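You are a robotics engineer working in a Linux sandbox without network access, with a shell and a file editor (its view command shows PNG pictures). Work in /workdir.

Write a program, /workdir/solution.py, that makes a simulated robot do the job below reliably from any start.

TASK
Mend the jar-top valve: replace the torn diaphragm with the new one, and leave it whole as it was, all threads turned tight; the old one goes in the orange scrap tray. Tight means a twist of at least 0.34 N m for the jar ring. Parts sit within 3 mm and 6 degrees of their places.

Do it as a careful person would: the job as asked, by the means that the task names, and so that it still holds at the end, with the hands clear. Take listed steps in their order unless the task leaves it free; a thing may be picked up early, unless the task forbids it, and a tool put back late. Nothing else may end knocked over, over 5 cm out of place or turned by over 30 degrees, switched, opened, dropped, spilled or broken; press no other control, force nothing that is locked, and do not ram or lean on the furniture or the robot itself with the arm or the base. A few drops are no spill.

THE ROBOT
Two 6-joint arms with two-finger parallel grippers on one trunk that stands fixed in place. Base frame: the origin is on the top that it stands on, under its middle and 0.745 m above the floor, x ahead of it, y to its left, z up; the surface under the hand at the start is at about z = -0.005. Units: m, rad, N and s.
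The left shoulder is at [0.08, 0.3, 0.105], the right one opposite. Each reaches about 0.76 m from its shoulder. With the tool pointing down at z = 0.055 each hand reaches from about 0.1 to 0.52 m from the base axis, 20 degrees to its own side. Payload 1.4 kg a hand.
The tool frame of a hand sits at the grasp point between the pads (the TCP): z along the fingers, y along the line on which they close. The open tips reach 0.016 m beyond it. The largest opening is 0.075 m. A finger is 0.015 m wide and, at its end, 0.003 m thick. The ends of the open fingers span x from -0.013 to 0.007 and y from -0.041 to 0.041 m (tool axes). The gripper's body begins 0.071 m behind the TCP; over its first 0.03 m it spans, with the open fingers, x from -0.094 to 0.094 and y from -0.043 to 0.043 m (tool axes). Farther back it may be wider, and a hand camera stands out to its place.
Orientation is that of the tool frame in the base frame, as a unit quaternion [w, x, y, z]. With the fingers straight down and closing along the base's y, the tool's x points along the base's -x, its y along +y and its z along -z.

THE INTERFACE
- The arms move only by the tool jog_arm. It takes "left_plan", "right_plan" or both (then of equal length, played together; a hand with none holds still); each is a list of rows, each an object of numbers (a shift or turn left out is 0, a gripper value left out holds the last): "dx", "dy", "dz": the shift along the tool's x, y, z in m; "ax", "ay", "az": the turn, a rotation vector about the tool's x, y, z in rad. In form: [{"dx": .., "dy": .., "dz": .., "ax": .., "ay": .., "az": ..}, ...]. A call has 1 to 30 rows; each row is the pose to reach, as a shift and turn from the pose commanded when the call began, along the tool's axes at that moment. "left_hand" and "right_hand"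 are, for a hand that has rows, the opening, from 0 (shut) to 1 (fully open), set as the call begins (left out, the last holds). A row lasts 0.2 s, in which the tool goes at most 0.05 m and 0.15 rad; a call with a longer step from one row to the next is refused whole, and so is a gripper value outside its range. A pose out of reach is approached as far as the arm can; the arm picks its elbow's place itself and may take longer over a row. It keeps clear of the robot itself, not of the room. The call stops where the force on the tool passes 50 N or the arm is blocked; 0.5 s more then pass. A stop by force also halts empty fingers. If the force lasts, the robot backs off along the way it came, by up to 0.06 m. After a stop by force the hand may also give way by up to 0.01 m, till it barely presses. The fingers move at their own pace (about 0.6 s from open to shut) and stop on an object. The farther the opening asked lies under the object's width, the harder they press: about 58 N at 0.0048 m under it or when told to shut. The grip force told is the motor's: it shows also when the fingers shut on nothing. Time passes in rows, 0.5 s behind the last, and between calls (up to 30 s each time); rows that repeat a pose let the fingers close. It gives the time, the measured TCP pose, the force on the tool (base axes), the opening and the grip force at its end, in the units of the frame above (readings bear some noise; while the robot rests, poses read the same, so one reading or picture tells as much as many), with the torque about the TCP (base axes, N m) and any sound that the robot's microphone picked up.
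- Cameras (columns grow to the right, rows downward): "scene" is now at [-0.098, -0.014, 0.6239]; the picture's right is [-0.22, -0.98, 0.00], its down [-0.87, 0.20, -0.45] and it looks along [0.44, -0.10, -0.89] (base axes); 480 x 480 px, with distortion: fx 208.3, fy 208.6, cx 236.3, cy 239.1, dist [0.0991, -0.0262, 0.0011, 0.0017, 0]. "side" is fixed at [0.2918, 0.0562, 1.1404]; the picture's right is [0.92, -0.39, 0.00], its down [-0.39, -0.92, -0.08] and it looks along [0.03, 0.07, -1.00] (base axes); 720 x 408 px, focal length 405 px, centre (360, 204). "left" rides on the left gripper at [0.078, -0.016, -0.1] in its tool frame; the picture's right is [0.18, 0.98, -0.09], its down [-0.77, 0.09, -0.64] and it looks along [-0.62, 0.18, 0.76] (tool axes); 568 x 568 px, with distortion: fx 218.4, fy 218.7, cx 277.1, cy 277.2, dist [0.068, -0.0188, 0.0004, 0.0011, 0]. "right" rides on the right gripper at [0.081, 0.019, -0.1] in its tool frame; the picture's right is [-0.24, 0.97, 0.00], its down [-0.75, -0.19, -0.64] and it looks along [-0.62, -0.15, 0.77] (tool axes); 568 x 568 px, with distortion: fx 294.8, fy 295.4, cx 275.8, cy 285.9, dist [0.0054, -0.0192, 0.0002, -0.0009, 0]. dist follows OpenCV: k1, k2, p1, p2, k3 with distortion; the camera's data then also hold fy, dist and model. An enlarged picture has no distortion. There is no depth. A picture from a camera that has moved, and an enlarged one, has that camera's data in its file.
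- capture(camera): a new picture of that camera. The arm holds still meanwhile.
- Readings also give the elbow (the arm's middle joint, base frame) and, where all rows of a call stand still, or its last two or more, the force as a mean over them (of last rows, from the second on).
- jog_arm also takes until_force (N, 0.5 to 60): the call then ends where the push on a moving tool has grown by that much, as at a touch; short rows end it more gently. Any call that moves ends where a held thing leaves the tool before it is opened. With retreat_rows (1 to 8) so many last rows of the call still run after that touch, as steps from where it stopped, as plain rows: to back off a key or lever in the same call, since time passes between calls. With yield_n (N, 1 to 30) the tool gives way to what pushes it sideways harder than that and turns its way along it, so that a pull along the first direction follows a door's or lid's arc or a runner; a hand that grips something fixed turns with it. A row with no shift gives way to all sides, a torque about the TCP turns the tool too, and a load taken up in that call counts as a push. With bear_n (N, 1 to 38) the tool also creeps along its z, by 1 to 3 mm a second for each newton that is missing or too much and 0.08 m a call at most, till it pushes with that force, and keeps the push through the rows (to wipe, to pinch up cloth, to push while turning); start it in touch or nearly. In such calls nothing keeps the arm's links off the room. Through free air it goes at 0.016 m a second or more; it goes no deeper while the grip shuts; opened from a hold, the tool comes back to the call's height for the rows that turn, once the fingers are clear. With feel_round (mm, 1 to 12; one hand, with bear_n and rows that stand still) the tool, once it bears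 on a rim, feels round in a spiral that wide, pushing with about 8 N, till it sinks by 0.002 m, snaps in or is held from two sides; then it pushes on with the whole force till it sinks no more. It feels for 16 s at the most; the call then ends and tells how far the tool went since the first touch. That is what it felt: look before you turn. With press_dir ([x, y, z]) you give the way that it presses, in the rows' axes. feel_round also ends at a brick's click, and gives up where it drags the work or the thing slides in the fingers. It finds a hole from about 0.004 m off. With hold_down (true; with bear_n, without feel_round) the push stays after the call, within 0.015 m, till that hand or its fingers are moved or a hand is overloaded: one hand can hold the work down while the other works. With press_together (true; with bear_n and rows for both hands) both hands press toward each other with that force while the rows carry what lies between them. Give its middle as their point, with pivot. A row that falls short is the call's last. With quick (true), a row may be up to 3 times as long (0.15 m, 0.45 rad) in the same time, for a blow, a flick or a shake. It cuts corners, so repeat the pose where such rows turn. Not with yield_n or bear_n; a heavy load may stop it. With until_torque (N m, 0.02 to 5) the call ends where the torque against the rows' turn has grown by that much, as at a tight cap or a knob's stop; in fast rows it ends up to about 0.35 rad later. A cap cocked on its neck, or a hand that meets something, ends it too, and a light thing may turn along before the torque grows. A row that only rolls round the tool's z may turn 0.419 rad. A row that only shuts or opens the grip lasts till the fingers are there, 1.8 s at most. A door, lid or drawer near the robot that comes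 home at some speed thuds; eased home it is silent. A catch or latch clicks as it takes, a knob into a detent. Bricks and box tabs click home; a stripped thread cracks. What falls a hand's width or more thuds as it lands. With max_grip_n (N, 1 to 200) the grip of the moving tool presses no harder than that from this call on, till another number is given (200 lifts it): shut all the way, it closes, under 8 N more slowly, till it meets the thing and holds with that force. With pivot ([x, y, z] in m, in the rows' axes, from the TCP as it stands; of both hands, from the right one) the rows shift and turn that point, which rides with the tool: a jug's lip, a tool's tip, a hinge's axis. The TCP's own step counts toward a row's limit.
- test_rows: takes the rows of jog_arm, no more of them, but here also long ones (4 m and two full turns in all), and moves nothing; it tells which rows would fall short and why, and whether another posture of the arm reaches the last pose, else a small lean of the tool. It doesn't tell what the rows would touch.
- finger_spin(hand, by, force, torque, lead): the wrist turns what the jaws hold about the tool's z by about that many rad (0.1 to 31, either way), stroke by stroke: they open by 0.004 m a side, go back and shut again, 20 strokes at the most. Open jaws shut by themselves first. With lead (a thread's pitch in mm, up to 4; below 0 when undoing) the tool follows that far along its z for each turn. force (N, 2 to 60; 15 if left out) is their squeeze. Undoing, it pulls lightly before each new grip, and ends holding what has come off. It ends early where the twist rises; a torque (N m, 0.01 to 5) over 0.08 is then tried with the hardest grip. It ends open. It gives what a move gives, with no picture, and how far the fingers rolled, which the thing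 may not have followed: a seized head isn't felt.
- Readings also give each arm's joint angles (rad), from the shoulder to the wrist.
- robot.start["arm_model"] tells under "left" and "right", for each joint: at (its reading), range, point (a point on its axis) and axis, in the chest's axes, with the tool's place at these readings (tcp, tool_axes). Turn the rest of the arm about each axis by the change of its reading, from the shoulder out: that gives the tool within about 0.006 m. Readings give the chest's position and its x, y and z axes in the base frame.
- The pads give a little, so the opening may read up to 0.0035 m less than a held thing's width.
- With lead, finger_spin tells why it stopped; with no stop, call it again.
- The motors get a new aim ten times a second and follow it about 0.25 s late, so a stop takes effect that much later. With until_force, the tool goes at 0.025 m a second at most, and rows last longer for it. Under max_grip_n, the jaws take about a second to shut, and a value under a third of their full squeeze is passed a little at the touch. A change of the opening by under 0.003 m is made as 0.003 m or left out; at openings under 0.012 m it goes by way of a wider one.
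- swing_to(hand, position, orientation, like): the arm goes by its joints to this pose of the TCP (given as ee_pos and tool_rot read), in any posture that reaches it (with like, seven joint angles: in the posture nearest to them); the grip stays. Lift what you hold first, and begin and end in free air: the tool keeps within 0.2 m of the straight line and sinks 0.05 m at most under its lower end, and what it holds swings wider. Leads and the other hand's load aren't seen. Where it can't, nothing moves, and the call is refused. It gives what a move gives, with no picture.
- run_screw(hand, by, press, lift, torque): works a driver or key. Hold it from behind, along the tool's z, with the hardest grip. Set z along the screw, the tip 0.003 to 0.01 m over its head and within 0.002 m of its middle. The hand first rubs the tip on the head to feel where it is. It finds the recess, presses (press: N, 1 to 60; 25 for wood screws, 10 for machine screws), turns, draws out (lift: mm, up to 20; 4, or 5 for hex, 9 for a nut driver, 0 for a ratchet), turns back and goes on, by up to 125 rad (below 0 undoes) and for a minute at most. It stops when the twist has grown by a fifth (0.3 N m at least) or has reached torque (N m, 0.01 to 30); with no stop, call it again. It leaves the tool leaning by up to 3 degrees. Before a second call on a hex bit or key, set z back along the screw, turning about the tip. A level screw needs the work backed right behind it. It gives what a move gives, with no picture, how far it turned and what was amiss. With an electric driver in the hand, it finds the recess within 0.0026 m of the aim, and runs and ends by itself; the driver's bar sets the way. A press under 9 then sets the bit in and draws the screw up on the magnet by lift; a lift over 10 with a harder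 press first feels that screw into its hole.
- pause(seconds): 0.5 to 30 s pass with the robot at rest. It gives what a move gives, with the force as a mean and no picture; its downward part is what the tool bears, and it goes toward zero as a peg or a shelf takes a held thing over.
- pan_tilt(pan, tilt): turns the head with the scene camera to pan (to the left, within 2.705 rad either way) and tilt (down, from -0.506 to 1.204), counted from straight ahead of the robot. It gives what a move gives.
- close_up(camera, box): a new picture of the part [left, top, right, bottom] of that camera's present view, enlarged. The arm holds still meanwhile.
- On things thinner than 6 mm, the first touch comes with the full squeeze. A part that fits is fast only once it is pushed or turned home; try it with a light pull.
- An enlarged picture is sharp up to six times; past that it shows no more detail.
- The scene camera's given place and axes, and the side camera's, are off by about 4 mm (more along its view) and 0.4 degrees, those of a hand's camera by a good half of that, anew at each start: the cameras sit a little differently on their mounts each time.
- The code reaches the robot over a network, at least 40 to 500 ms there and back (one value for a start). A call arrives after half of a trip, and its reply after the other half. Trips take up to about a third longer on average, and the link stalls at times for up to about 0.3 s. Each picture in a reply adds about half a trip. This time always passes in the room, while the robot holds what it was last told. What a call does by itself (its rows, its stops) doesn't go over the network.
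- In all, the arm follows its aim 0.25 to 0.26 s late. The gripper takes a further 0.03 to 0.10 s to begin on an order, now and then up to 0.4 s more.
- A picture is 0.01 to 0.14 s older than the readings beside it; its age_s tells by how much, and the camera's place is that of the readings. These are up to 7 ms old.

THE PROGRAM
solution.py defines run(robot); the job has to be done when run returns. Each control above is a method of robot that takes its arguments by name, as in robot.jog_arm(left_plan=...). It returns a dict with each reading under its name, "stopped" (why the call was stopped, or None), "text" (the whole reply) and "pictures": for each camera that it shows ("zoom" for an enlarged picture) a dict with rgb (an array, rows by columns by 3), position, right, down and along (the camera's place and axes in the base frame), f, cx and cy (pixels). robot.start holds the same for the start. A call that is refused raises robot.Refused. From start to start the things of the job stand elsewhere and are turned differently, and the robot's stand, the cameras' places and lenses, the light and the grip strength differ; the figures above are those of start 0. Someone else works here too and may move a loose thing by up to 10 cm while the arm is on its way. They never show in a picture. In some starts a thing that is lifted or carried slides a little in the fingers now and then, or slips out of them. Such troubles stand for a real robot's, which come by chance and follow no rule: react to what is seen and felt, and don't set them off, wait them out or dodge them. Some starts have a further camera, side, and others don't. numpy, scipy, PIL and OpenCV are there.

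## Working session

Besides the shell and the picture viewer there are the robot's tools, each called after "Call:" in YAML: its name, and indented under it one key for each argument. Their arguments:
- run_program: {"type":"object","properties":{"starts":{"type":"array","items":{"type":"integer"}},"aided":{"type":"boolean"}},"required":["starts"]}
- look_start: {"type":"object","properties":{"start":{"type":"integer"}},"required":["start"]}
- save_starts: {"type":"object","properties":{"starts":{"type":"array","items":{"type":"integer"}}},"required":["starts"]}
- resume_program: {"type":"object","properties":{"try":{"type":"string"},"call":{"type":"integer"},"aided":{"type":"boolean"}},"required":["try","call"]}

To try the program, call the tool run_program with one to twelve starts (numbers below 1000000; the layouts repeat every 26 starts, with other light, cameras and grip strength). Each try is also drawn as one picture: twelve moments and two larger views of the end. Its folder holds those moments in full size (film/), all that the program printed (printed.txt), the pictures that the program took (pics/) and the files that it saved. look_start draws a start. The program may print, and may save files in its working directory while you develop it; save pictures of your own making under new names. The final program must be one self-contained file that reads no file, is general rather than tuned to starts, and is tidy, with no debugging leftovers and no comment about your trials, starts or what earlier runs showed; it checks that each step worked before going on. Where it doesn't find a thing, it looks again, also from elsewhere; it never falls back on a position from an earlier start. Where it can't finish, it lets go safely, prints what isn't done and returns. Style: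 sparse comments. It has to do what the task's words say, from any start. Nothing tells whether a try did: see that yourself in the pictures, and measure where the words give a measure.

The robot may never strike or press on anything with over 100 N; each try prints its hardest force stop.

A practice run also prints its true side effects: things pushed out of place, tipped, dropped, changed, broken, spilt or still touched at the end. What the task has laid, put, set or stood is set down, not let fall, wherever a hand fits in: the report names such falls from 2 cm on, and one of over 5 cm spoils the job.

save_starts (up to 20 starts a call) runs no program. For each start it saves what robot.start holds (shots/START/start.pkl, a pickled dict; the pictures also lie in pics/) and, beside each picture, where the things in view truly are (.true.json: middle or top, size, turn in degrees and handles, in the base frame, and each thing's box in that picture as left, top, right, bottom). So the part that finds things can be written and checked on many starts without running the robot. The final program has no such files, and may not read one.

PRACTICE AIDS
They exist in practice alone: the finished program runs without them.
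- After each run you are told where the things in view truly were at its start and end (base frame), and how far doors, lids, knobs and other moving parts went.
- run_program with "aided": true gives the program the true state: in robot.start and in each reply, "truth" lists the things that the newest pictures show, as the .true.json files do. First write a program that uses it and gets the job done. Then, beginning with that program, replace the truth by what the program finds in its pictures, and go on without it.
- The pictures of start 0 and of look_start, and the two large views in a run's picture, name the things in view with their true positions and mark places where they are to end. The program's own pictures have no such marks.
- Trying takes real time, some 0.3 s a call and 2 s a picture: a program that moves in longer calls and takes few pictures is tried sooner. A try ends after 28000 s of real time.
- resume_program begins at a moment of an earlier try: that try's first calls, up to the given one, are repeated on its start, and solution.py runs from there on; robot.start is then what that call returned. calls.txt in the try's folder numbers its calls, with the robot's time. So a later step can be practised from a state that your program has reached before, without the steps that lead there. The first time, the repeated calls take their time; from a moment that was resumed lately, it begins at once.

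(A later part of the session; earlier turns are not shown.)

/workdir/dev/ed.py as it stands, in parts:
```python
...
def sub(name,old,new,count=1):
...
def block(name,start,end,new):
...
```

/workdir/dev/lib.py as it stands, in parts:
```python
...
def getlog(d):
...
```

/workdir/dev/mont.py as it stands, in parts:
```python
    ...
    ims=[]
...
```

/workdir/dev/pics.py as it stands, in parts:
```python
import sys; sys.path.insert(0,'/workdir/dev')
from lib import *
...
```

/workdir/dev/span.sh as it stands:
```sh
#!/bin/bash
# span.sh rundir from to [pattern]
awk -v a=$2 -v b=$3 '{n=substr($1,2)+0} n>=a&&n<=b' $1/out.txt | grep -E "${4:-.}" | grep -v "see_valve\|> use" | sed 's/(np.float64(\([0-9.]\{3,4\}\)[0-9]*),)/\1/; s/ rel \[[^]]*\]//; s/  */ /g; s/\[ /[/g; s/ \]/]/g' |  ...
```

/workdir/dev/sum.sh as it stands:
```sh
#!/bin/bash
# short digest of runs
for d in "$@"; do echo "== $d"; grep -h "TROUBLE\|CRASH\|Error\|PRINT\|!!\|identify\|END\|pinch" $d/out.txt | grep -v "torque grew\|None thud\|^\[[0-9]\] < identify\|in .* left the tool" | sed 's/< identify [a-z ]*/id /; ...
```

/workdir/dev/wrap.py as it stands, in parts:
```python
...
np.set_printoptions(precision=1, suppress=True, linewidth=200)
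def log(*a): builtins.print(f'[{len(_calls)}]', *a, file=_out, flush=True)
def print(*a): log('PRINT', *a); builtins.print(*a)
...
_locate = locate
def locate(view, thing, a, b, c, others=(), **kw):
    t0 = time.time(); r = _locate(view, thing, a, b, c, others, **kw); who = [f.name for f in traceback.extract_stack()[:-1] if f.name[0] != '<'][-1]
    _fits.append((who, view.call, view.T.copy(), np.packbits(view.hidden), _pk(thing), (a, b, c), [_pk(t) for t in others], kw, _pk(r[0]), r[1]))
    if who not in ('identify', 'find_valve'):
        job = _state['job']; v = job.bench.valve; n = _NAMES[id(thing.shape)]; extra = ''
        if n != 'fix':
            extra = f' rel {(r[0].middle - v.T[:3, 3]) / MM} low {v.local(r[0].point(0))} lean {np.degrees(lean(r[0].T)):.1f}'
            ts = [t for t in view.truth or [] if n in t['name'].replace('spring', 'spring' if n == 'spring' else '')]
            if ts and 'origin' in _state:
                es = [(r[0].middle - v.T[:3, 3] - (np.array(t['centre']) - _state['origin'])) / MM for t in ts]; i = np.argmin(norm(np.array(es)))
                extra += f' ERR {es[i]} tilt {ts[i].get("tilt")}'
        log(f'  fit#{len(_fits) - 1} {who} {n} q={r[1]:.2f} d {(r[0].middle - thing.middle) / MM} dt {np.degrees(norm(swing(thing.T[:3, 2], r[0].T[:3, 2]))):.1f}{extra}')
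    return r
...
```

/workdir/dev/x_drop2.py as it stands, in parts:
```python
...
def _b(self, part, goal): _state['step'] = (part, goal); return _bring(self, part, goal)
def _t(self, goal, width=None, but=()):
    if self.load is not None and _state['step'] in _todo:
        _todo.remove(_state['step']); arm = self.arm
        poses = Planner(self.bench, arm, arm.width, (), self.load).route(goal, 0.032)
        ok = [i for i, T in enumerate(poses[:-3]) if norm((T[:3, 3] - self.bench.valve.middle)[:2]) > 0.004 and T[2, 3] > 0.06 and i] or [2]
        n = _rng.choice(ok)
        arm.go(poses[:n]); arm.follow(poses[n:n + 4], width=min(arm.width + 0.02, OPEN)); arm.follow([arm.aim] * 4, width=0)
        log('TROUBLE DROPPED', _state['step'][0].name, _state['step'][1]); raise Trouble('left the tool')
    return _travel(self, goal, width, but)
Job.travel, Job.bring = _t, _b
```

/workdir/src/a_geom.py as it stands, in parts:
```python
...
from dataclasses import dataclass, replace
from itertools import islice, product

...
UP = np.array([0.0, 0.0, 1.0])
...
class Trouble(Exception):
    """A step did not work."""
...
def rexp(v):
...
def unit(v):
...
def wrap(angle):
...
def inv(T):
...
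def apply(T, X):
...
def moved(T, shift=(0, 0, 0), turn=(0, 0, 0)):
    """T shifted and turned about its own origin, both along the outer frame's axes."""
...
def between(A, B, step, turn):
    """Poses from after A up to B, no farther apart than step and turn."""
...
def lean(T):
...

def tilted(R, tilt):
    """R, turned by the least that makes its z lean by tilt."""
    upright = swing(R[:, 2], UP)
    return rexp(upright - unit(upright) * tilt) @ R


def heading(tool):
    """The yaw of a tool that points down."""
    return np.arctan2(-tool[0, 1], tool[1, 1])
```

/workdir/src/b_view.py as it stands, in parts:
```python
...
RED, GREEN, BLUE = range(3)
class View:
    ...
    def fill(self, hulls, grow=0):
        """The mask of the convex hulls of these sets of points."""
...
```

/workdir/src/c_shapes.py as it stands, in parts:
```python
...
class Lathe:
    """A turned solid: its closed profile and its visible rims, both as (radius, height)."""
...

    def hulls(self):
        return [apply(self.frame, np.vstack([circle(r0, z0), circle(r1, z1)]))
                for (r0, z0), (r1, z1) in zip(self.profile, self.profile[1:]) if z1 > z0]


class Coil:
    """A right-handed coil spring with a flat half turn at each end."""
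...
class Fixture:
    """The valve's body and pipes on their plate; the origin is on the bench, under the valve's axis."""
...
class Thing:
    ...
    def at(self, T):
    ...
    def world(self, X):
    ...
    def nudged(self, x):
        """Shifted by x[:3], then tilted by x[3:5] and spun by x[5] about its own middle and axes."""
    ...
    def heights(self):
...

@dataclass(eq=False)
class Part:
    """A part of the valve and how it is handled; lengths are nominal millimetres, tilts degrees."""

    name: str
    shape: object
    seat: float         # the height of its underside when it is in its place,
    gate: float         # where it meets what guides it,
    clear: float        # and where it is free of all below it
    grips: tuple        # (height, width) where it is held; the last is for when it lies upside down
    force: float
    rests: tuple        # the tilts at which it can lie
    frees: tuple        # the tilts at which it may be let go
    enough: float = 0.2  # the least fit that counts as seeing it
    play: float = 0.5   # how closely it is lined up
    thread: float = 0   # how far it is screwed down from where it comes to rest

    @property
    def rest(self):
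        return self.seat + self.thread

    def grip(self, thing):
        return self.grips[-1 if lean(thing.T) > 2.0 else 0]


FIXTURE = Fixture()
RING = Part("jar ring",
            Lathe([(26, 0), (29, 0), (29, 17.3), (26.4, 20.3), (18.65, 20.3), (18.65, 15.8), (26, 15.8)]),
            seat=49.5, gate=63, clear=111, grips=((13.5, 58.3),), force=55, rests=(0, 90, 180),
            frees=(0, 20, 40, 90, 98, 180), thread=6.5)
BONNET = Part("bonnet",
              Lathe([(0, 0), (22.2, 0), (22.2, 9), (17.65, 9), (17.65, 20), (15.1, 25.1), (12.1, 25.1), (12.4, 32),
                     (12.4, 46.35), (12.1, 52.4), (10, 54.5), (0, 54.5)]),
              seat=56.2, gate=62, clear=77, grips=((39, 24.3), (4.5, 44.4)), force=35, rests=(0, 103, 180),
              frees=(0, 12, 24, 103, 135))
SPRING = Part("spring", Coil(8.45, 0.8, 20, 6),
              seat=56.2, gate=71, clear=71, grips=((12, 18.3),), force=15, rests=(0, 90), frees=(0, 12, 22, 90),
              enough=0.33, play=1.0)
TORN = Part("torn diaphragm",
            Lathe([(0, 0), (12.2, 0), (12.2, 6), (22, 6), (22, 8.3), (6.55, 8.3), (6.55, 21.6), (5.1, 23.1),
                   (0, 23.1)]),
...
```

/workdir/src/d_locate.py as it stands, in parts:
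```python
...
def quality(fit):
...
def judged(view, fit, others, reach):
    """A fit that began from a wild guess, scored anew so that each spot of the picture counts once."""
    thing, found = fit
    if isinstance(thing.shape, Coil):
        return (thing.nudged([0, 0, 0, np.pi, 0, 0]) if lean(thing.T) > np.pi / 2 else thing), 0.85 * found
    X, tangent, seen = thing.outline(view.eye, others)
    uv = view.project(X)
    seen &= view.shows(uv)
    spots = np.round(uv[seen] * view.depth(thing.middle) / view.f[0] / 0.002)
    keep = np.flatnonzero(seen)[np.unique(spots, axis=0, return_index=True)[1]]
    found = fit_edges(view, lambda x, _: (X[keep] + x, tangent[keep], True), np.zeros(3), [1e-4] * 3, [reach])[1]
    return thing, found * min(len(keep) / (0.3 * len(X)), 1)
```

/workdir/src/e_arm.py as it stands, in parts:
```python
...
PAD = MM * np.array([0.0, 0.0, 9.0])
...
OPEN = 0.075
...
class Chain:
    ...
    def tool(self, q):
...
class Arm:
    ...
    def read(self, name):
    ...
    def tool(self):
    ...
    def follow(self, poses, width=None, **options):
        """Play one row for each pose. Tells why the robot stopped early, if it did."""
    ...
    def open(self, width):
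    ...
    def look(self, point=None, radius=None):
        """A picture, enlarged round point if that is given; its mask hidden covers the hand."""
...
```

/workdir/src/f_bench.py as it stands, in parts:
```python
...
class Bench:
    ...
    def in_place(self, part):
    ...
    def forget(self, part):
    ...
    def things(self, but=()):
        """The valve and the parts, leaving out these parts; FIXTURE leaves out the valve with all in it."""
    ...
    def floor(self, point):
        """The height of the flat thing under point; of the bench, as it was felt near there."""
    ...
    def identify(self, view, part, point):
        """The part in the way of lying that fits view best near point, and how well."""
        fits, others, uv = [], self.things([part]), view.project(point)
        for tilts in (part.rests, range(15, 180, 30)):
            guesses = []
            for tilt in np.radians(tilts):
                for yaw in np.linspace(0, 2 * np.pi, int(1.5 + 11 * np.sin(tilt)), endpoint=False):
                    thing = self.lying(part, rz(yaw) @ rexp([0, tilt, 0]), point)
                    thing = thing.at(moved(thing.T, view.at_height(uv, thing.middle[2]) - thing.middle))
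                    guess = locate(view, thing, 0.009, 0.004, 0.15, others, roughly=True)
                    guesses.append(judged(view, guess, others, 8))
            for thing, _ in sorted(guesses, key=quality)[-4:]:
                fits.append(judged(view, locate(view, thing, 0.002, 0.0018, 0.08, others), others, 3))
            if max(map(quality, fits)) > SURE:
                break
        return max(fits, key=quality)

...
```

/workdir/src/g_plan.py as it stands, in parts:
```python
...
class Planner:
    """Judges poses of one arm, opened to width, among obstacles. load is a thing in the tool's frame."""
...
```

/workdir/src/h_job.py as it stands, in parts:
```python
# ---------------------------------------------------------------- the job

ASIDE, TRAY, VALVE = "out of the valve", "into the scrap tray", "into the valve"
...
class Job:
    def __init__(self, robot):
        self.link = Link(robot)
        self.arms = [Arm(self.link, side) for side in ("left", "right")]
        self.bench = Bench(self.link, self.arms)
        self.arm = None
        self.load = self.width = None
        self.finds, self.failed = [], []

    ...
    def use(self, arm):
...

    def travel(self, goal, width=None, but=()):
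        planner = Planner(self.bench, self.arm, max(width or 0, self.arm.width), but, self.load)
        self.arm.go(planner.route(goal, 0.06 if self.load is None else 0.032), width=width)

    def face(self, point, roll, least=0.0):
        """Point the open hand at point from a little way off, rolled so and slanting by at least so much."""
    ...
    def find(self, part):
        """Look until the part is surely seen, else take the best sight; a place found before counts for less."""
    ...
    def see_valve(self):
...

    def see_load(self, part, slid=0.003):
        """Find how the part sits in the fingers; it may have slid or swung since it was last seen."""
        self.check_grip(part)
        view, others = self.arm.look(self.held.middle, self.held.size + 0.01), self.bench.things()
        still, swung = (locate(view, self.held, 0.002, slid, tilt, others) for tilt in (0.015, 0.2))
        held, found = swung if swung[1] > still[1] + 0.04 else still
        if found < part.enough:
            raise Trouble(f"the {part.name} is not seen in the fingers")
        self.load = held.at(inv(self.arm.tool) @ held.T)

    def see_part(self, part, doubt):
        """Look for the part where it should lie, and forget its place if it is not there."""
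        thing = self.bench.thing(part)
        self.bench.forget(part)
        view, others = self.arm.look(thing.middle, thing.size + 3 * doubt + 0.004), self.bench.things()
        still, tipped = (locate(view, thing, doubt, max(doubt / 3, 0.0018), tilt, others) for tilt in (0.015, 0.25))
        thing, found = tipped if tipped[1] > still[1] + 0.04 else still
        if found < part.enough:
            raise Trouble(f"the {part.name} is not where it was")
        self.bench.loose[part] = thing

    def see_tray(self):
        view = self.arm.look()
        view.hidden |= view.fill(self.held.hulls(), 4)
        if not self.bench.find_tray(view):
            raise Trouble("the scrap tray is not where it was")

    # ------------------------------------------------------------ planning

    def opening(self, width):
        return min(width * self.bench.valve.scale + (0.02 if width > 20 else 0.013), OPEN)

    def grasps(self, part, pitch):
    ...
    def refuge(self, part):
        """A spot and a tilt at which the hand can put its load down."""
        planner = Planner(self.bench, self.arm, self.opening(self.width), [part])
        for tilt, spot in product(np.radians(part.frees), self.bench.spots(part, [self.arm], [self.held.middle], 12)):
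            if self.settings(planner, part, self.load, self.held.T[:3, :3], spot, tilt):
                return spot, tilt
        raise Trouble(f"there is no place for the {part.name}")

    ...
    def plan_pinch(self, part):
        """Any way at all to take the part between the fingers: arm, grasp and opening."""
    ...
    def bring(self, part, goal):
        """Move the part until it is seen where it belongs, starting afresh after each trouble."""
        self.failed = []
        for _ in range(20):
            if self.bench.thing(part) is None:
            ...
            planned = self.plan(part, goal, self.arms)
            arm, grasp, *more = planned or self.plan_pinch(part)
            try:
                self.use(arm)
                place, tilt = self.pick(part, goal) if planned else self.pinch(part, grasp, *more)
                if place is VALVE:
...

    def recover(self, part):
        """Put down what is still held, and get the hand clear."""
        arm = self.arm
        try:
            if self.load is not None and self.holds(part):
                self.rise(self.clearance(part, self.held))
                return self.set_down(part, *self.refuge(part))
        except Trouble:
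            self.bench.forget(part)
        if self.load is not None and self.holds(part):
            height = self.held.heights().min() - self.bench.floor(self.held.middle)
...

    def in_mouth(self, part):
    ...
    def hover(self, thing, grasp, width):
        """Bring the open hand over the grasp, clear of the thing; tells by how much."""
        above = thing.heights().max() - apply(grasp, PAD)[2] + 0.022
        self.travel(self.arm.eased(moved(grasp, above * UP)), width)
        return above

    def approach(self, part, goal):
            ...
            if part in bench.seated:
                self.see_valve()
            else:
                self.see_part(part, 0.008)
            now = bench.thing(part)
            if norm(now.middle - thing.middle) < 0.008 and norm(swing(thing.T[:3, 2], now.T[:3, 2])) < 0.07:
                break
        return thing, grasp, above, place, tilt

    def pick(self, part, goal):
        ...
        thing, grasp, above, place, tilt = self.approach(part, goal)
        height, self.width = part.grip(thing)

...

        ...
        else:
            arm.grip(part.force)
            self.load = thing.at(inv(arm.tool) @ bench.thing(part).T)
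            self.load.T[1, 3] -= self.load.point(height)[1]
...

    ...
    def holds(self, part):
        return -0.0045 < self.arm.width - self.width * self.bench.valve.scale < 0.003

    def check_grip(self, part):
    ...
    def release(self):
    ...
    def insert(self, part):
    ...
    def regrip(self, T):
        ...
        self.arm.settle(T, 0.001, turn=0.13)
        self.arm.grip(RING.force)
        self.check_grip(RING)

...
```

```bash
cd /workdir/dev && cat > /tmp/e.py <<'E'
import sys; sys.path.insert(0,'/workdir/dev')
from ed import *
block('a','def tilted','# ------',"") if False else None
s=open('/workdir/src/a_geom.py').read()
a=s.index('def tilted')
s=s[:a]+'''def tilted(R, tilt):
    """R, turned by the least that makes its z lean by tilt."""
    axis = unit(np.cross(UP, R[:, 2] + 1e-6 * R[:, 0]))
    return rexp(axis * (tilt - lean(R))) @ R


'''
s=s.replace('from itertools import islice, product','from itertools import product')
open('/workdir/src/a_geom.py','w').write(s)
w=open('/workdir/dev/wrap.py').read()
if 'def heading' not in w: open('/workdir/dev/wrap.py','w').write(w.replace('def log(*a)','def heading(tool): return np.arctan2(-tool[0, 1], tool[1, 1])\ndef log(*a)'))
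l=open('/workdir/dev/lib.py').read()
if 'def heading' not in l: open('/workdir/dev/lib.py','w').write(l+'def heading(tool): return np.arctan2(-tool[0, 1], tool[1, 1])\n')

sub('c','''    def hulls(self):
        return [self.world(X) for X in self.shape.hulls()]
''','''    def flipped(self):
        return self.nudged([0, 0, 0, np.pi, 0, 0])

    def hulls(self):
        return [self.world(X) for X in self.shape.hulls()]
''')
sub('d','(thing.nudged([0, 0, 0, np.pi, 0, 0]) if','(thing.flipped() if')
block('c','@dataclass(eq=False)',None,'''@dataclass(eq=False)
class Part:
    """A part of the valve and how it is handled; lengths are nominal millimetres, tilts degrees."""

    name: str
    shape: object
    seat: float          # the height of its underside when it is in its place,
    gate: float          # where it meets what guides it,
    clear: float         # and where it is free of all below it
    grips: tuple         # (height, width, newtons); the last is for when it lies upside down
    rests: tuple         # the tilts at which it can lie
    frees: tuple         # the tilts at which it may be let go
    enough: float = 0.2  # the least fit that counts as seeing it
    play: float = 0.5    # how closely it is lined up
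    thread: float = 0    # how far it is screwed down from where it comes to rest
    tints: tuple = ()    # (colour, least, most) for the logarithm of red over that colour

    @property
    def rest(self):
        return self.seat + self.thread

    def grip(self, thing):
        return self.grips[-1 if lean(thing.T) > 2.0 else 0]


FIXTURE = Fixture()
RING = Part("jar ring",
            Lathe([(26, 0), (29, 0), (29, 17.3), (26.4, 20.3), (18.65, 20.3), (18.65, 15.8), (26, 15.8)]),
            seat=49.5, gate=63, clear=111, grips=((13.5, 58.3, 55),), rests=(0, 90, 180),
            frees=(0, 20, 40, 90, 98, 180), thread=6.5)
BONNET = Part("bonnet",
              Lathe([(0, 0), (22.2, 0), (22.2, 9), (17.65, 9), (17.65, 20), (15.1, 25.1), (12.1, 25.1), (12.4, 32),
                     (12.4, 46.35), (12.1, 52.4), (10, 54.5), (0, 54.5)]),
              seat=56.2, gate=62, clear=77, grips=((39, 24.3, 35), (4.5, 44.4, 35)), rests=(0, 103, 180),
              frees=(0, 12, 24, 103, 135))
SPRING = Part("spring", Coil(8.45, 0.8, 20, 6),
              seat=56.2, gate=71, clear=71, grips=((12, 18.3, 15),), rests=(0, 90), frees=(0, 12, 22, 90),
              enough=0.33, play=1.0)
TORN = Part("torn diaphragm",
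            Lathe([(0, 0), (12.2, 0), (12.2, 6), (22, 6), (22, 8.3), (6.55, 8.3), (6.55, 21.6), (5.1, 23.1),
                   (0, 23.1)]),
            seat=47.7, gate=56, clear=62, grips=((17.5, 13, 25), (7, 44, 5)), rests=(0, 36, 140, 180),
            frees=(0, 18, 36, 60, 140), tints=((BLUE, 0.1, 0.8), (GREEN, -0.1, 0.45)))
NEW = replace(TORN, name="new diaphragm", tints=((GREEN, 0.45, np.inf),))


''')
sub('f','''                fits.append(judged(view, locate(view, thing, 0.002, 0.0018, 0.08, others), others, 3))
''','''                thing, found = judged(view, locate(view, thing, 0.002, 0.0018, 0.08, others), others, 3)
                covered = view.fill(thing.hulls())
                fits.append((thing, found * min(coloured[covered].sum() / (0.25 * covered.sum() + 1), 1)))
''')
sub('f','''        for tilts in (part.rests, range(15, 180, 30)):
''','''        coloured = np.ones_like(view.hidden)
        for colour, least, most in part.tints:
            tint = view.tint(RED, colour)
            coloured &= (least < tint) & (tint < most)
        for tilts in (part.rests, range(15, 180, 30)):
''')
sub('h','        self.load = self.width = None\n','        self.load = self.width = self.gape = None\n')
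sub('h','''    def travel(self, goal, width=None, but=()):
        planner = Planner(self.bench, self.arm, max(width or 0, self.arm.width), but, self.load)''','''    def travel(self, goal, width=None):
        planner = Planner(self.bench, self.arm, max(width or 0, self.arm.width), load=self.load)''')
block('h','    def see_load','    def see_tray','''    def see_load(self, part, slid=0.003):
        """Find how the part sits in the fingers; it may have slid or swung since it was last seen."""
        self.check_grip(part)
        view, others = self.arm.look(self.held.middle, self.held.size + 0.01), self.bench.things()
        held, found = likeliest([locate(view, self.held, 0.002, slid, tilt, others) for tilt in (0.015, 0.2)])
        if found < part.enough:
            raise Trouble(f"the {part.name} is not seen in the fingers")
        self.load = held.at(inv(self.arm.tool) @ held.T)

    def see_part(self, part, doubt):
        """Look for the part where it should lie, and forget its place if it is not there."""
        thing = self.bench.thing(part)
        guesses = [(thing, 0.015), (thing, 0.25)]
        if part is RING and not self.in_mouth(part):
            guesses.append((thing.flipped(), 0.25))
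        self.bench.forget(part)
        view, others = self.arm.look(thing.middle, thing.size + 3 * doubt + 0.004), self.bench.things()
        upward = max(doubt / 3, 0.0018)
        thing, found = likeliest([locate(view, guess, doubt, upward, tilt, others) for guess, tilt in guesses])
        if found < part.enough:
            raise Trouble(f"the {part.name} is not where it was")
        self.bench.loose[part] = thing

    def see_seated(self, part):
        self.see_valve()
        self.see_part(part, 0.002)
        if not self.bench.in_place(part):
            raise Trouble(f"the {part.name} does not sit right")
        self.bench.forget(part)
        self.bench.seated.append(part)

''')
sub('d','''def locate(view''','''def likeliest(fits):
    """The first fit, unless another one is clearly better."""
    best = max(fits, key=quality)
    return best if quality(best) > quality(fits[0]) + 0.04 else fits[0]


def locate(view''')
sub('h','''        self.see_valve()
        self.see_part(part, 0.002)
        if not bench.in_place(part):
            raise Trouble(f"the {part.name} does not sit right")
        bench.forget(part)
        bench.seated.append(part)
''','''        self.see_seated(part)
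''')
sub('h','''            arm, grasp, *more = planned or self.plan_pinch(part)
''','''            arm, grasp, *more = planned or self.plan_pinch(part)
            if self.failed and more[0] is VALVE and self.bench.seated and not self.in_mouth(part):
                self.review(self.bench.seated[-1])
''')
sub('h','''    def recover(self, part):
''','''    def review(self, part):
        """After a trouble, see to it that the part put in before still sits in its place."""
        try:
            self.use(self.arms[0])
            if self.face(self.bench.valve.middle, 0):
                self.see_seated(part)
        except Trouble:
            self.bring(part, VALVE)

    def recover(self, part):
''')
sub('h','''        if self.load is not None and self.holds(part):
            height = self.held.heights().min() - self.bench.floor(self.held.middle)
            arm.follow(between(arm.aim, moved(arm.aim, -height * UP), 0.005, 0.1), until_force=10)
        self.load = None
        arm.open(arm.width + 0.012)
''','''        if self.load is not None and self.holds(part):
            height = self.held.heights().min() - self.bench.floor(self.held.middle)
            arm.follow(between(arm.aim, moved(arm.aim, -height * UP), 0.005, 0.1), until_force=10)
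        self.release()
''')
sub('h','''        above = thing.heights().max() - apply(grasp, PAD)[2] + 0.022
''','''        above, self.gape = thing.heights().max() - apply(grasp, PAD)[2] + 0.022, width
''')
sub('h','self.load = self.width = self.gape = None','self.load, self.width, self.gape = None, None, OPEN')
sub('h','height, self.width = part.grip(thing)','height, self.width, force = part.grip(thing)')
sub('h','''        else:
            arm.grip(part.force)''','''        else:
            arm.grip(force)''')
sub('h','        arm.grip(part.force)\n','        arm.grip(part.grips[-1][2])\n')
sub('h','self.arm.grip(RING.force)','self.arm.grip(RING.grips[0][2])')
sub('h','''        return -0.0045 < self.arm.width - self.width * self.bench.valve.scale < 0.003
''','''        width = self.width * self.bench.valve.scale
        return min(width - 0.0045, 0.8 * width) < self.arm.width < width + 0.003
''')
sub('h','self.opening(self.width)','self.gape',3)
E
python3 /tmp/e.py && sed -i 's/def _t(self, goal, width=None, but=()):/def _t(self, goal, width=None):/; s/_travel(self, goal, width, but)/_travel(self, goal, width)/' x_drop2.py && cd .. && dev/build.sh dev/x_drop2.py && grep -n "gape" src/h_job.py; dev/span.sh runs/023_start17 266 286 | cut -c1-150
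```

```text
1849 solution.py
17:        self.load, self.width, self.gape = None, None, OPEN
237:        planner = Planner(self.bench, self.arm, self.gape, [part])
346:        above, self.gape = thing.heights().max() - apply(grasp, PAD)[2] + 0.022, width
429:        self.arm.open(self.gape)
433:        planner = Planner(self.bench, self.arm, self.gape, [part] + [FIXTURE] * (place is VALVE))
[266] < follow r at [179.2 42.7 22.] h 150 lean 1 err [-0.4 0.4 -0.3] [0.1 -0.1 0.3] F [1. 0.3 0.1] Mz -0.02 w 58.1 
[267] < follow r at [179.5 42.3 21.3] h 150 lean 1 err [-0.1 0. -1.] [0.1 -0.1 0.3] F [-0.1 1.3 0.1] Mz -0.01 w 75.0 
[268] < follow r at [180.4 41.1 48.3] h 150 lean 1 err [0.7 -1.2 -4.] [-0.4 -0. 0.3] F [-0.4 1. -1.3] Mz 0.01 w 75.0 
[269] fit#309 see_part bonnet q=0.39 d [0.6 -1.5 -0.8] dt 0.6 low [73.7 -67.6 22.5] lean 102.8 ERR [0.9 2.8 -1.7] tilt 103
[269] fit#310 see_part bonnet q=0.43 d [1.6 -2.1 1.] dt 1.4 low [74.4 -66.3 24.8] lean 103.7 ERR [1.9 2.2 0.1] tilt 103
[269] < plan right h 32 lean 23 [222. -24. -5.] 0.41 (2.9s)
[269] > pick bonnet into the valve
[269] < plan right h 32 lean 23 [222. -24. -5.] 0.41 
[270] < follow r at [168.5 30.5 70.1] h 33 lean 23 err [1.3 -0.3 1.4] [0.1 -0.2 0.3] F [0.1 0.1 0.] Mz 0.0 w 42.0 
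[271] fit#311 see_part bonnet q=0.56 d [-1.6 0.2 -0.9] dt 0.8 low [74.2 -68.1 23.6] lean 103.0 ERR [0.3 2.4 -0.8] tilt 103
[271] fit#312 see_part bonnet q=0.56 d [-1.7 0.1 -0.9] dt 0.9 low [74.3 -68.2 23.6] lean 102.9 ERR [0.2 2.3 -0.7] tilt 103
[272] < follow r at [166.2 31.5 60.3] h 33 lean 23 err [0.6 0.7 2.4] [0.1 -0.1 0.3] F [0.3 -1. 1.4] Mz 0.03 w 42.0 
[273] < follow r at [165. 30.3 57.6] h 32 lean 23 err [-0.6 -0.6 -0.3] [-0.2 -0. -0.1] F [-0.1 -3.3 -0.4] Mz 0.09 w 42.0 
[274] !! jog_arm None None REACH
[274] < follow r at [165. 30.9 29.8] h 32 lean 23 err [0. 0. 0.] [0. 0. 0.] F [0.6 -0.6 -0.1] Mz 0.02 w 42.0 
[275] !! jog_arm None None REACH
[275] < follow r at [165. 30.9 29.9] h 32 lean 23 err [0. 0. 0.] [0. 0. 0.] F [0.7 0. 1.4] Mz 0.01 w 42.0 
[276] !! jog_arm None None REACH
[276] < follow r at [165. 30.9 29.9] h 32 lean 23 err [0. 0. 0.] [0. 0. 0.] F [-0.3 -0.8 -0.5] Mz -0.01 w 42.0 
[277] !! jog_arm None None REACH
[277] < follow r at [165. 30.9 29.9] h 32 lean 23 err [0. 0. 0.] [0. 0. 0.] F [-0.1 0.3 1.8] Mz 0.0 w 42.0 
[278] !! jog_arm None None REACH
[278] < follow r at [165. 30.9 29.9] h 32 lean 23 err [0. 0. 0.] [0. 0. 0.] F [-0.1 -0.2 0.2] Mz 0.0 w 42.0 
[279] fit#313 see_part bonnet q=0.53 d [-0.4 0.2 0.4] dt 0.1 low [74.1 -68.5 23.9] lean 102.9 ERR [-0.1 2.5 -0.4] tilt 103
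[279] fit#314 see_part bonnet q=0.53 d [-0.4 0.2 0.4] dt 0.1 low [74.1 -68.5 23.9] lean 102.9 ERR [-0.1 2.5 -0.4] tilt 103
[280] !! jog_arm None None REACH
[280] < follow r at [165. 30.9 29.9] h 32 lean 23 err [0. 0. 0.] [0. 0. 0.] F [-0.4 -0.1 0.9] Mz -0.03 w 42.0 
[281] !! jog_arm None None REACH
[281] < follow r at [165. 30.9 29.9] h 32 lean 23 err [0. 0. 0.] [0. 0. 0.] F [0.3 -0.3 1.2] Mz 0.0 w 42.0 
[282] !! jog_arm None None REACH
[282] < follow r at [165. 30.9 29.9] h 32 lean 23 err [0. 0. 0.] [0. 0. 0.] F [0.7 -0.6 0.4] Mz 0.02 w 42.0 
[283] !! jog_arm None None REACH
[283] < follow r at [165. 30.9 29.9] h 32 lean 23 err [0. 0. 0.] [0. 0. 0.] F [0.7 -0.1 0.7] Mz -0.02 w 42.0 
[284] !! jog_arm None None REACH
[284] < follow r at [165. 30.9 29.9] h 32 lean 23 err [0. 0. 0.] [0. 0. 0.] F [-0.6 0.1 0.2] Mz 0.01 w 42.0 
[285] < follow r at [165.4 29.9 27.8] h 32 lean 23 err [0.4 -1. -2.1] [-0. 0.1 0.1] F [0. 0. 1.3] Mz 0.01 w 21.1 
[286] fit#315 see_load bonnet q=0.52 d [0.3 1. -0.4] dt 2.9 low [72.8 -68.4 23.3] lean 102.6 ERR [0.8 2.7 0.2] tilt 103
[286] fit#316 see_load bonnet q=0.55 d [0.2 1.1 -0.4] dt 3.2 low [72.7 -68.6 23.4] lean 102.6 ERR [0.7 2.7 0.3] tilt 103
```

```bash
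cd /workdir/dev && python3 -c "
from lib import *
c,_=getlog('../runs/023_start17')
t=c[273][2]['text']; i=t.find('out of reach'); print(t[max(0,i-300):i+400]); print(c[273][2]['right_joint angles'])
"; sed -n 275,345p ../src/h_job.py
```

```text
0.1611, 0.0339, 0.0267]
right_tool_rot: [0.183, -0.233, 0.952, 0.073]
right_force: [0.6, -0.6, -0.1]
right_moment: [-0.04, 0.04, 0.02]
right_grip_width: 0.042
right_grasp_force: 0.1
right_joint angles: [1.306, 0.192, 0.0, 2.012, 0.621, 1.817, 0.787]
right_elbow: [0.0782, -0.2321, 0.3641]
right hand out of reach, approached as far as the arm can: row 5 (row 5: the arm would meet the robot's body; short by 0.005 m and 0.0 rad)
right joints allow a turn about the tool's z of: [0.0, -2.094]
chest position: [-0.0001, 0.0, 0.105]
chest axes: [[1.0, 0.0, 0.0], [0.0, 1.0, 0.0], [0.0, 0.0, 1.0]]
head pan, tilt: [-0.002, 1.0]
[1.306, 0.192, 0.0, 2.012, 0.621, 1.817, 0.787]
                cost = min(planner.cost(grasp), planner.cost(grasp, -0.012) + 5)
                options.append((cost + 2 * abs(pitch) + self.failures(grasp), arm, grasp, planner.width))
        best = min(options, key=lambda option: option[0])
        if best[0] == np.inf:
            raise Trouble(f"no hand gets at the {part.name} where it lies")
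        return best[1:]

    # ------------------------------------------------------------ handling

    def bring(self, part, goal):
        """Move the part until it is seen where it belongs, starting afresh after each trouble."""
        self.failed = []
        for _ in range(20):
            if self.bench.thing(part) is None:
                self.find(part)
            if self.arrived(part, goal):
                return
            planned = self.plan(part, goal, self.arms)
            arm, grasp, *more = planned or self.plan_pinch(part)
            if self.failed and more[0] is VALVE and self.bench.seated and not self.in_mouth(part):
                self.review(self.bench.seated[-1])
            try:
                self.use(arm)
                place, tilt = self.pick(part, goal) if planned else self.pinch(part, grasp, *more)
                if place is VALVE:
                    self.insert(part)
                else:
                    self.set_down(part, place, tilt)
            except Trouble:
                self.failed.append(grasp)
                self.recover(part)
                if len(self.failed) > 8:
                    raise
        raise Trouble(f"the {part.name} does not get {goal}")

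    def review(self, part):
        """After a trouble, see to it that the part put in before still sits in its place."""
        try:
            self.use(self.arms[0])
            if self.face(self.bench.valve.middle, 0):
                self.see_seated(part)
        except Trouble:
            self.bring(part, VALVE)

    def recover(self, part):
        """Put down what is still held, and get the hand clear."""
        arm = self.arm
        try:
            if self.load is not None and self.holds(part):
                self.rise(self.clearance(part, self.held))
                return self.set_down(part, *self.refuge(part))
        except Trouble:
            self.bench.forget(part)
        if self.load is not None and self.holds(part):
            height = self.held.heights().min() - self.bench.floor(self.held.middle)
            arm.follow(between(arm.aim, moved(arm.aim, -height * UP), 0.005, 0.1), until_force=10)
        self.release()
        arm.follow([arm.eased(T) for T in between(arm.aim, moved(arm.aim, 0.04 * UP), 0.008, 0.1)])

    def in_mouth(self, part):
        return self.bench.in_mouth(self.bench.thing(part).middle)

    def arrived(self, part, goal):
        if goal is VALVE:
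            return part in self.bench.seated
        if goal is TRAY:
            return self.bench.depth_in_tray(self.bench.thing(part).middle) > 0.02
        return not self.in_mouth(part)

    def hover(self, thing, grasp, width):
        """Bring the open hand over the grasp, clear of the thing; tells by how much."""
```

Call:
run_program:
  starts: [0,1,3,4,9,14,18,20,23,24]
  aided: true

```text
start 0: the program ran to its end; ended at 1566 s after 485 calls; force stops 0; side effects: none; picture: runs/024_start0/film.png
truly, at the start (base frame, m): new diaphragm middle [0.082, -0.137, 0.006], turned 171.0 degrees; valve bonnet middle [0.353, 0.129, 0.074], turned -102.0 degrees; jar ring middle [0.353, 0.129, 0.053], turned -16.0 degrees; orange scrap tray top [0.302, -0.168, -0.001], turned -107.0 degrees; scrap tray middle [0.302, -0.168, 0.01], turned -107.0 degrees; leaflet middle [0.644, 0.199, 0.128], turned -119.0 degrees
truly, at the end (base frame, m): new diaphragm middle [0.353, 0.13, 0.051], turned 141.0 degrees; valve spring middle [0.373, 0.277, 0.004], turned -171.0 degrees; valve bonnet middle [0.304, 0.211, 0.025], turned -96.0 degrees; jar ring middle [0.26, 0.147, 0.005], turned -149.0 degrees; torn diaphragm middle [0.303, -0.169, 0.01], turned 180.0 degrees; orange scrap tray top [0.302, -0.168, -0.001], turned -107.0 degrees; scrap tray middle [0.302, -0.168, 0.01], turned -107.0 degrees; leaflet middle [0.644, 0.199, 0.128], turned -119.0 degrees
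Stopped: the fingers do not hold the spring. Not done: spring into the valve; bonnet into the valve; jar ring into the valve

start 1: the program ran to its end; ended at 939 s after 498 calls; force stops 0; side effects: none; picture: runs/024_start1/film.png
truly, at the start (base frame, m): new diaphragm middle [0.0, 0.089, 0.002], turned 96.0 degrees; valve bonnet middle [0.28, 0.121, 0.07], turned -98.0 degrees; jar ring middle [0.28, 0.121, 0.049], turned 61.0 degrees; orange scrap tray top [0.241, -0.178, -0.006], turned -81.0 degrees; scrap tray middle [0.241, -0.178, 0.005], turned -81.0 degrees; leaflet middle [0.485, 0.024, 0.13], turned -96.0 degrees
truly, at the end (base frame, m): new diaphragm middle [0.281, 0.121, 0.047], turned -84.0 degrees; valve bonnet middle [0.281, 0.121, 0.07], turned -97.0 degrees; jar ring middle [0.28, 0.121, 0.048], turned -105.0 degrees; torn diaphragm middle [0.241, -0.178, 0.006], turned -122.0 degrees; orange scrap tray top [0.241, -0.178, -0.006], turned -81.0 degrees; scrap tray middle [0.241, -0.178, 0.005], turned -81.0 degrees; leaflet middle [0.485, 0.024, 0.13], turned -96.0 degrees

start 3: the program ran to its end; ended at 646 s after 436 calls; force stops 0; side effects: none; picture: runs/024_start3/film.png
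truly, at the start (base frame, m): new diaphragm middle [0.187, 0.171, 0.008], turned -179.0 degrees; valve bonnet middle [0.257, 0.141, 0.077], turned -82.0 degrees; jar ring middle [0.257, 0.141, 0.055], turned -82.0 degrees; orange scrap tray top [0.322, -0.169, 0.0], turned -74.0 degrees; leaflet middle [0.528, 0.172, 0.13], turned -90.0 degrees; scrap tray middle [0.322, -0.169, 0.01], turned -74.0 degrees
truly, at the end (base frame, m): new diaphragm middle [0.257, 0.141, 0.054], turned -60.0 degrees; valve bonnet middle [0.257, 0.141, 0.077], turned -82.0 degrees; jar ring middle [0.257, 0.141, 0.055], turned -120.0 degrees; torn diaphragm middle [0.322, -0.17, 0.012], turned 170.0 degrees; orange scrap tray top [0.322, -0.169, 0.0], turned -74.0 degrees; scrap tray middle [0.322, -0.169, 0.01], turned -74.0 degrees; leaflet middle [0.528, 0.172, 0.13], turned -90.0 degrees

start 4: the program ran to its end; ended at 1913 s after 844 calls; force stops 0; side effects: none; picture: runs/024_start4/film.png
truly, at the start (base frame, m): new diaphragm middle [0.328, -0.27, 0.006], turned 157.0 degrees; valve bonnet middle [0.316, 0.158, 0.081], turned -91.0 degrees; jar ring middle [0.316, 0.158, 0.058], turned -91.0 degrees; orange scrap tray top [0.209, -0.01, -0.002], turned 159.0 degrees; leaflet middle [0.577, 0.285, 0.133], turned -111.0 degrees; scrap tray middle [0.209, -0.01, 0.009], turned 159.0 degrees
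truly, at the end (base frame, m): new diaphragm middle [0.316, 0.159, 0.056], turned 159.0 degrees; valve spring middle [0.382, 0.098, 0.004], turned 135.0 degrees; valve bonnet middle [0.239, 0.291, 0.022], turned -91.0 degrees; jar ring middle [0.177, 0.153, 0.004], turned 161.0 degrees; torn diaphragm middle [0.228, -0.001, 0.01], turned -97.0 degrees; orange scrap tray top [0.227, -0.01, -0.002], turned 163.0 degrees; leaflet middle [0.577, 0.285, 0.133], turned -111.0 degrees; scrap tray middle [0.227, -0.01, 0.009], turned 163.0 degrees
Stopped: stopped in row 18 (right hand): the arm was blocked; the commanded pose is now the measured one. Not done: spring into the valve; bonnet into the valve; jar ring into the valve

start 9: the program ran to its end; ended at 630 s after 450 calls; force stops 0; side effects: none; picture: runs/024_start9/film.png
truly, at the start (base frame, m): new diaphragm middle [0.068, 0.132, 0.009], turned 49.0 degrees; valve bonnet middle [0.312, 0.147, 0.08], turned -92.0 degrees; jar ring middle [0.312, 0.147, 0.059], turned 95.0 degrees; orange scrap tray top [0.3, -0.144, 0.001], turned -79.0 degrees; scrap tray middle [0.3, -0.144, 0.012], turned -79.0 degrees; leaflet middle [0.616, 0.065, 0.129], turned -80.0 degrees
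truly, at the end (base frame, m): new diaphragm middle [0.311, 0.147, 0.056], turned 79.0 degrees; valve bonnet middle [0.312, 0.148, 0.08], turned -92.0 degrees; jar ring middle [0.312, 0.147, 0.057], turned -65.0 degrees; torn diaphragm middle [0.3, -0.147, 0.013], turned 180.0 degrees; orange scrap tray top [0.3, -0.144, 0.001], turned -79.0 degrees; scrap tray middle [0.3, -0.144, 0.012], turned -79.0 degrees

start 14: the program ran to its end; ended at 692 s after 473 calls; force stops 0; side effects: none; picture: runs/024_start14/film.png
truly, at the start (base frame, m): new diaphragm middle [0.283, -0.348, 0.007], turned -148.0 degrees; valve bonnet middle [0.302, 0.137, 0.08], turned -85.0 degrees; jar ring middle [0.302, 0.137, 0.057], turned -85.0 degrees; orange scrap tray top [0.346, -0.161, -0.002], turned -81.0 degrees; scrap tray middle [0.346, -0.161, 0.008], turned -81.0 degrees; leaflet middle [0.495, 0.27, 0.12], turned -76.0 degrees
truly, at the end (base frame, m): new diaphragm middle [0.301, 0.137, 0.056], turned 28.0 degrees; valve bonnet middle [0.303, 0.137, 0.08], turned -84.0 degrees; jar ring middle [0.302, 0.137, 0.057], turned -82.0 degrees; torn diaphragm middle [0.345, -0.162, 0.01], turned -99.0 degrees; orange scrap tray top [0.346, -0.161, -0.002], turned -81.0 degrees; scrap tray middle [0.346, -0.161, 0.008], turned -81.0 degrees; leaflet middle [0.495, 0.27, 0.12], turned -76.0 degrees

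start 18: the program ran to its end; ended at 1173 s after 629 calls; force stops 0; side effects: none; picture: runs/024_start18/film.png
truly, at the start (base frame, m): new diaphragm middle [0.298, 0.216, 0.011], turned 91.0 degrees; valve bonnet middle [0.281, 0.008, 0.085], turned -77.0 degrees; jar ring middle [0.281, 0.008, 0.062], turned -77.0 degrees; orange scrap tray top [0.37, -0.273, 0.002], turned -62.0 degrees; scrap tray middle [0.37, -0.273, 0.013], turned -62.0 degrees; leaflet middle [0.538, 0.187, 0.131], turned -74.0 degrees
truly, at the end (base frame, m): new diaphragm middle [0.281, 0.008, 0.06], turned 158.0 degrees; valve bonnet middle [0.28, 0.008, 0.085], turned -156.0 degrees; jar ring middle [0.281, 0.008, 0.062], turned -60.0 degrees; torn diaphragm middle [0.367, -0.275, 0.015], turned -119.0 degrees; orange scrap tray top [0.37, -0.273, 0.002], turned -62.0 degrees; scrap tray middle [0.37, -0.273, 0.013], turned -62.0 degrees; leaflet middle [0.538, 0.187, 0.131], turned -74.0 degrees

start 20: the program ran to its end; ended at 720 s after 429 calls; force stops 0; side effects: none; picture: runs/024_start20/film.png
truly, at the start (base frame, m): new diaphragm middle [0.192, -0.139, 0.003], turned 70.0 degrees; valve bonnet middle [0.299, 0.295, 0.07], turned -89.0 degrees; jar ring middle [0.299, 0.295, 0.049], turned -24.0 degrees; orange scrap tray top [0.36, 0.089, -0.005], turned -88.0 degrees; scrap tray middle [0.36, 0.089, 0.005], turned -88.0 degrees; leaflet middle [0.635, 0.373, 0.123], turned -81.0 degrees
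truly, at the end (base frame, m): new diaphragm middle [0.298, 0.295, 0.048], turned 163.0 degrees; valve bonnet middle [0.299, 0.295, 0.07], turned -89.0 degrees; jar ring middle [0.299, 0.295, 0.049], turned -50.0 degrees; torn diaphragm middle [0.362, 0.088, 0.006], turned -134.0 degrees; orange scrap tray top [0.36, 0.09, -0.005], turned -88.0 degrees; scrap tray middle [0.36, 0.09, 0.005], turned -88.0 degrees; leaflet middle [0.635, 0.373, 0.123], turned -81.0 degrees

start 23: the program ran to its end; ended at 467 s after 272 calls; force stops 0; side effects: none; picture: runs/024_start23/film.png
truly, at the start (base frame, m): new diaphragm middle [0.192, 0.084, 0.003], turned 59.0 degrees; valve bonnet middle [0.275, 0.281, 0.069], turned -79.0 degrees; jar ring middle [0.275, 0.281, 0.048], turned -79.0 degrees; orange scrap tray top [0.342, -0.034, -0.005], turned -81.0 degrees; leaflet middle [0.553, 0.323, 0.121], turned -91.0 degrees; scrap tray middle [0.342, -0.034, 0.006], turned -81.0 degrees
truly, at the end (base frame, m): new diaphragm middle [0.276, 0.281, 0.047], turned 119.0 degrees; valve spring middle [0.275, 0.28, 0.053], turned -107.0 degrees; valve bonnet middle [0.144, 0.202, 0.008], turned -77.0 degrees; jar ring middle [0.315, 0.143, 0.001], turned -103.0 degrees; torn diaphragm middle [0.342, -0.035, 0.006], turned -123.0 degrees; orange scrap tray top [0.342, -0.034, -0.005], turned -81.0 degrees; leaflet middle [0.553, 0.323, 0.121], turned -91.0 degrees; scrap tray middle [0.342, -0.034, 0.006], turned -81.0 degrees
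Stopped: stopped in row 13 (right hand): the arm was blocked (forearm on something outside); the commanded pose is now the measured one. Not done: bonnet into the valve; jar ring into the valve

start 24: the program ran to its end; ended at 1584 s after 616 calls; force stops 0; side effects: none; picture: runs/024_start24/film.png
truly, at the start (base frame, m): new diaphragm middle [0.378, -0.391, 0.005], turned 108.0 degrees; valve bonnet middle [0.298, 0.145, 0.076], turned -82.0 degrees; jar ring middle [0.298, 0.145, 0.055], turned 140.0 degrees; orange scrap tray top [0.361, -0.136, -0.003], turned -70.0 degrees; leaflet middle [0.501, 0.208, 0.117], turned -101.0 degrees; scrap tray middle [0.361, -0.136, 0.007], turned -70.0 degrees
truly, at the end (base frame, m): new diaphragm middle [0.299, 0.145, 0.052], turned -137.0 degrees; valve bonnet middle [0.298, 0.145, 0.076], turned -82.0 degrees; jar ring middle [0.298, 0.145, 0.053], turned -97.0 degrees; torn diaphragm middle [0.358, -0.138, 0.009], turned -105.0 degrees; orange scrap tray top [0.361, -0.136, -0.003], turned -70.0 degrees; scrap tray middle [0.361, -0.136, 0.007], turned -70.0 degrees; leaflet middle [0.501, 0.208, 0.117], turned -101.0 degrees
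```

```bash
cd /workdir && dev/sum.sh runs/024_start0 runs/024_start4 runs/024_start23 runs/024_start24 | cut -c1-140 | head -150
```

```text
== runs/024_start0
[94] TROUBLE DROPPED bonnet out of the valve
[98] id [309 209 25. ] lean 11 q=0.64 (2.7s)
[106] TROUBLE in pick the spring is not where it was
[110] id [266 152 6] lean 88 q=0.27 (10.4s)
[111] id [372 64 8] lean 45 q=0.47 (12.9s)
[121] TROUBLE in pick the torn diaphragm is not where it was
[128] id [ 308 -551 10] lean 50 q=0.00 (6.1s)
(+2) [134] id [356 122 54] lean 22 q=0.57 (2.2s)
[247] > pinch spring 
[249] TROUBLE in pinch the spring is not where it was
[253] id [301 201 4] lean 22 q=0.28 (11.2s)
(+9) [283] id [ 116 -301 5] lean 77 q=0.43 (14.1s)
(+5) [291] id [342 182 12] lean 86 q=0.45 (14.5s)
[291] > pinch spring 
[303] TROUBLE in set_down the spring is not seen in the fingers
[306] TROUBLE in set_down the spring is not seen in the fingers
[311] id [366 252 6] lean 87 q=0.45 (14.4s)
[322] TROUBLE in pick the spring is not where it was
[326] id [364 257. 3] lean 90 q=0.57 (3.6s)
[344] TROUBLE in set_down the spring is not where it was
[348] id [366. 286 10. ] lean 88 q=0.41 (14.2s)
(+5) [361] id [363 283 9] lean 88 q=0.48 (3.4s)
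[387] TROUBLE in pick the spring is not where it was
[391] id [362 293 10] lean 82 q=0.36 (14.2s)
(+5) [403] id [365 278. 9] lean 88 q=0.50 (3.5s)
[414] TROUBLE in pick the spring is not where it was
[418] id [369 281 10] lean 90 q=0.39 (15.2s)
(+5) [430] id [365 277 9] lean 88 q=0.50 (3.3s)
(+7) [446] id [368 273. 10] lean 22 q=0.44 (13.8s)
(+10) [464] id [329 127 10] lean 79 q=0.55 (2.1s)
[466] TROUBLE in pick the spring is not where it was
[470] id [355 269 10] lean 77 q=0.50 (2.9s)
[481] TROUBLE in pick the fingers do not hold the spring
[483] PRINT Stopped: the fingers do not hold the spring. Not done: spring into the valve; bonnet into the valve; jar ring into the valve
[485] END time 1566 cpu 865
== runs/024_start4
[190] TROUBLE DROPPED new diaphragm into the valve
[194] id [ 332 -269 8] lean 1 q=0.57 (2.6s)
[289] TROUBLE DROPPED spring into the valve
[293] id [393 159 5. ] lean 87 q=0.41 (15.7s)
(+1) [295] id [213 -6 8] lean 88 q=0.40 (12.7s)
(+9) [310] id [394 159 4] lean 88 q=0.58 (3.3s)
[312] TROUBLE in pick the spring is not where it was
[316] id [422 237 5] lean 89 q=0.57 (3.4s)
[395] TROUBLE in insert the spring is not seen in the fingers
[506] TROUBLE in insert the spring does not go home
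[603] TROUBLE in insert the spring does not go home
[640] id [366 177. 25] lean 96 q=0.11 (2.6s)
(+2) [648] id [328 161. 61] lean 38 q=0.54 (2.4s)
[725] TROUBLE in insert the spring has swung in the fingers
[768] TROUBLE in insert the spring has swung in the fingers
[770] !! jog_arm None None REACH
[771] TROUBLE in set_down an arm fell short
[772] !! jog_arm stopped in row 7 (left hand): the force on the tool changed by as much as was asked; the commanded pose now lies on the row
[776] id [212 -22. 8] lean 77 q=0.45 (2.1s)
[776] > pinch spring 
[785] TROUBLE in pinch the fingers do not hold the spring
[789] id [227 -5 11] lean 48 q=0.36 (13.5s)
(+8) [804] id [384 102 9] lean 88 q=0.43 (13.8s)
(+5) [815] id [265 526 6] lean 82 q=0.47 (3.0s)
[817] TROUBLE in pick the spring is not where it was
[825] id [232 4 13] lean 42 q=0.28 (11.0s)
(+7) [835] id [382 103 9] lean 88 q=0.41 (14.3s)
(+4) [842] !! jog_arm stopped in row 18 (right hand): the arm was blocked; the commanded pose is now the measured one None 
[842] TROUBLE in find stopped in row 18 (right hand): the arm was blocked; the commanded pose is now the measured one
[842] PRINT Stopped: stopped in row 18 (right hand): the arm was blocked; the commanded pose is now the measured one. Not done: spring into 
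[844] END time 1912 cpu 643
== runs/024_start23
[105] TROUBLE DROPPED bonnet out of the valve
[109] id [140 204 10] lean 103 q=0.52 (2.4s)
[125] TROUBLE DROPPED spring out of the valve
[129] id [384 445 3] lean 89 q=0.48 (3.5s)
[244] TROUBLE in pick the fingers do not hold the bonnet
[248] id [139 202 12] lean 102 q=0.51 (2.5s)
[255] TROUBLE in pick the fingers do not hold the bonnet
[259] id [141 201 12] lean 103 q=0.53 (2.5s)
[264] id [144 203 10] lean 103 q=0.52 (2.2s)
[265] id [144 203 11] lean 103 q=0.52 (2.1s)
(+2) [271] !! jog_arm stopped in row 13 (right hand): the arm was blocked (forearm on something outside); the commanded pose is now the meas
[271] TROUBLE in find stopped in row 13 (right hand): the arm was blocked (forearm on something outside); the commanded pose is now the meas
[271] PRINT Stopped: stopped in row 13 (right hand): the arm was blocked (forearm on something outside); the commanded pose is now the measu
[272] END time 467 cpu 77
== runs/024_start24
[112] TROUBLE DROPPED spring out of the valve
[120] id [208 162 10] lean 49 q=0.37 (12.5s)
(+4) [127] id [213 161 8] lean 90 q=0.42 (15.1s)
(+9) [145] id [215 159 8] lean 83 q=0.41 (15.5s)
(+6) [159] id [216 162 6] lean 90 q=0.66 (3.7s)
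[302] TROUBLE in pick the spring is not where it was
[306] id [215 162. 6] lean 90 q=0.44 (3.0s)
(+10) [323] id [213 161 8] lean 89 q=0.44 (14.2s)
(+8) [340] id [216 159 8] lean 81 q=0.40 (14.1s)
(+3) [349] id [338. 64 5] lean 73 q=0.42 (11.9s)
(+2) [352] id [331 94 15] lean 43 q=0.41 (11.6s)
(+2) [357] id [216 162. 6] lean 89 q=0.68 (3.3s)
[377] TROUBLE in set_down the spring is not where it was
[381] id [272 315 5] lean 1 q=0.59 (3.6s)
[431] TROUBLE DROPPED bonnet into the valve
[435] id [230 69 24. ] lean 0 q=0.60 (2.5s)
[616] END time 1584 cpu 769
```

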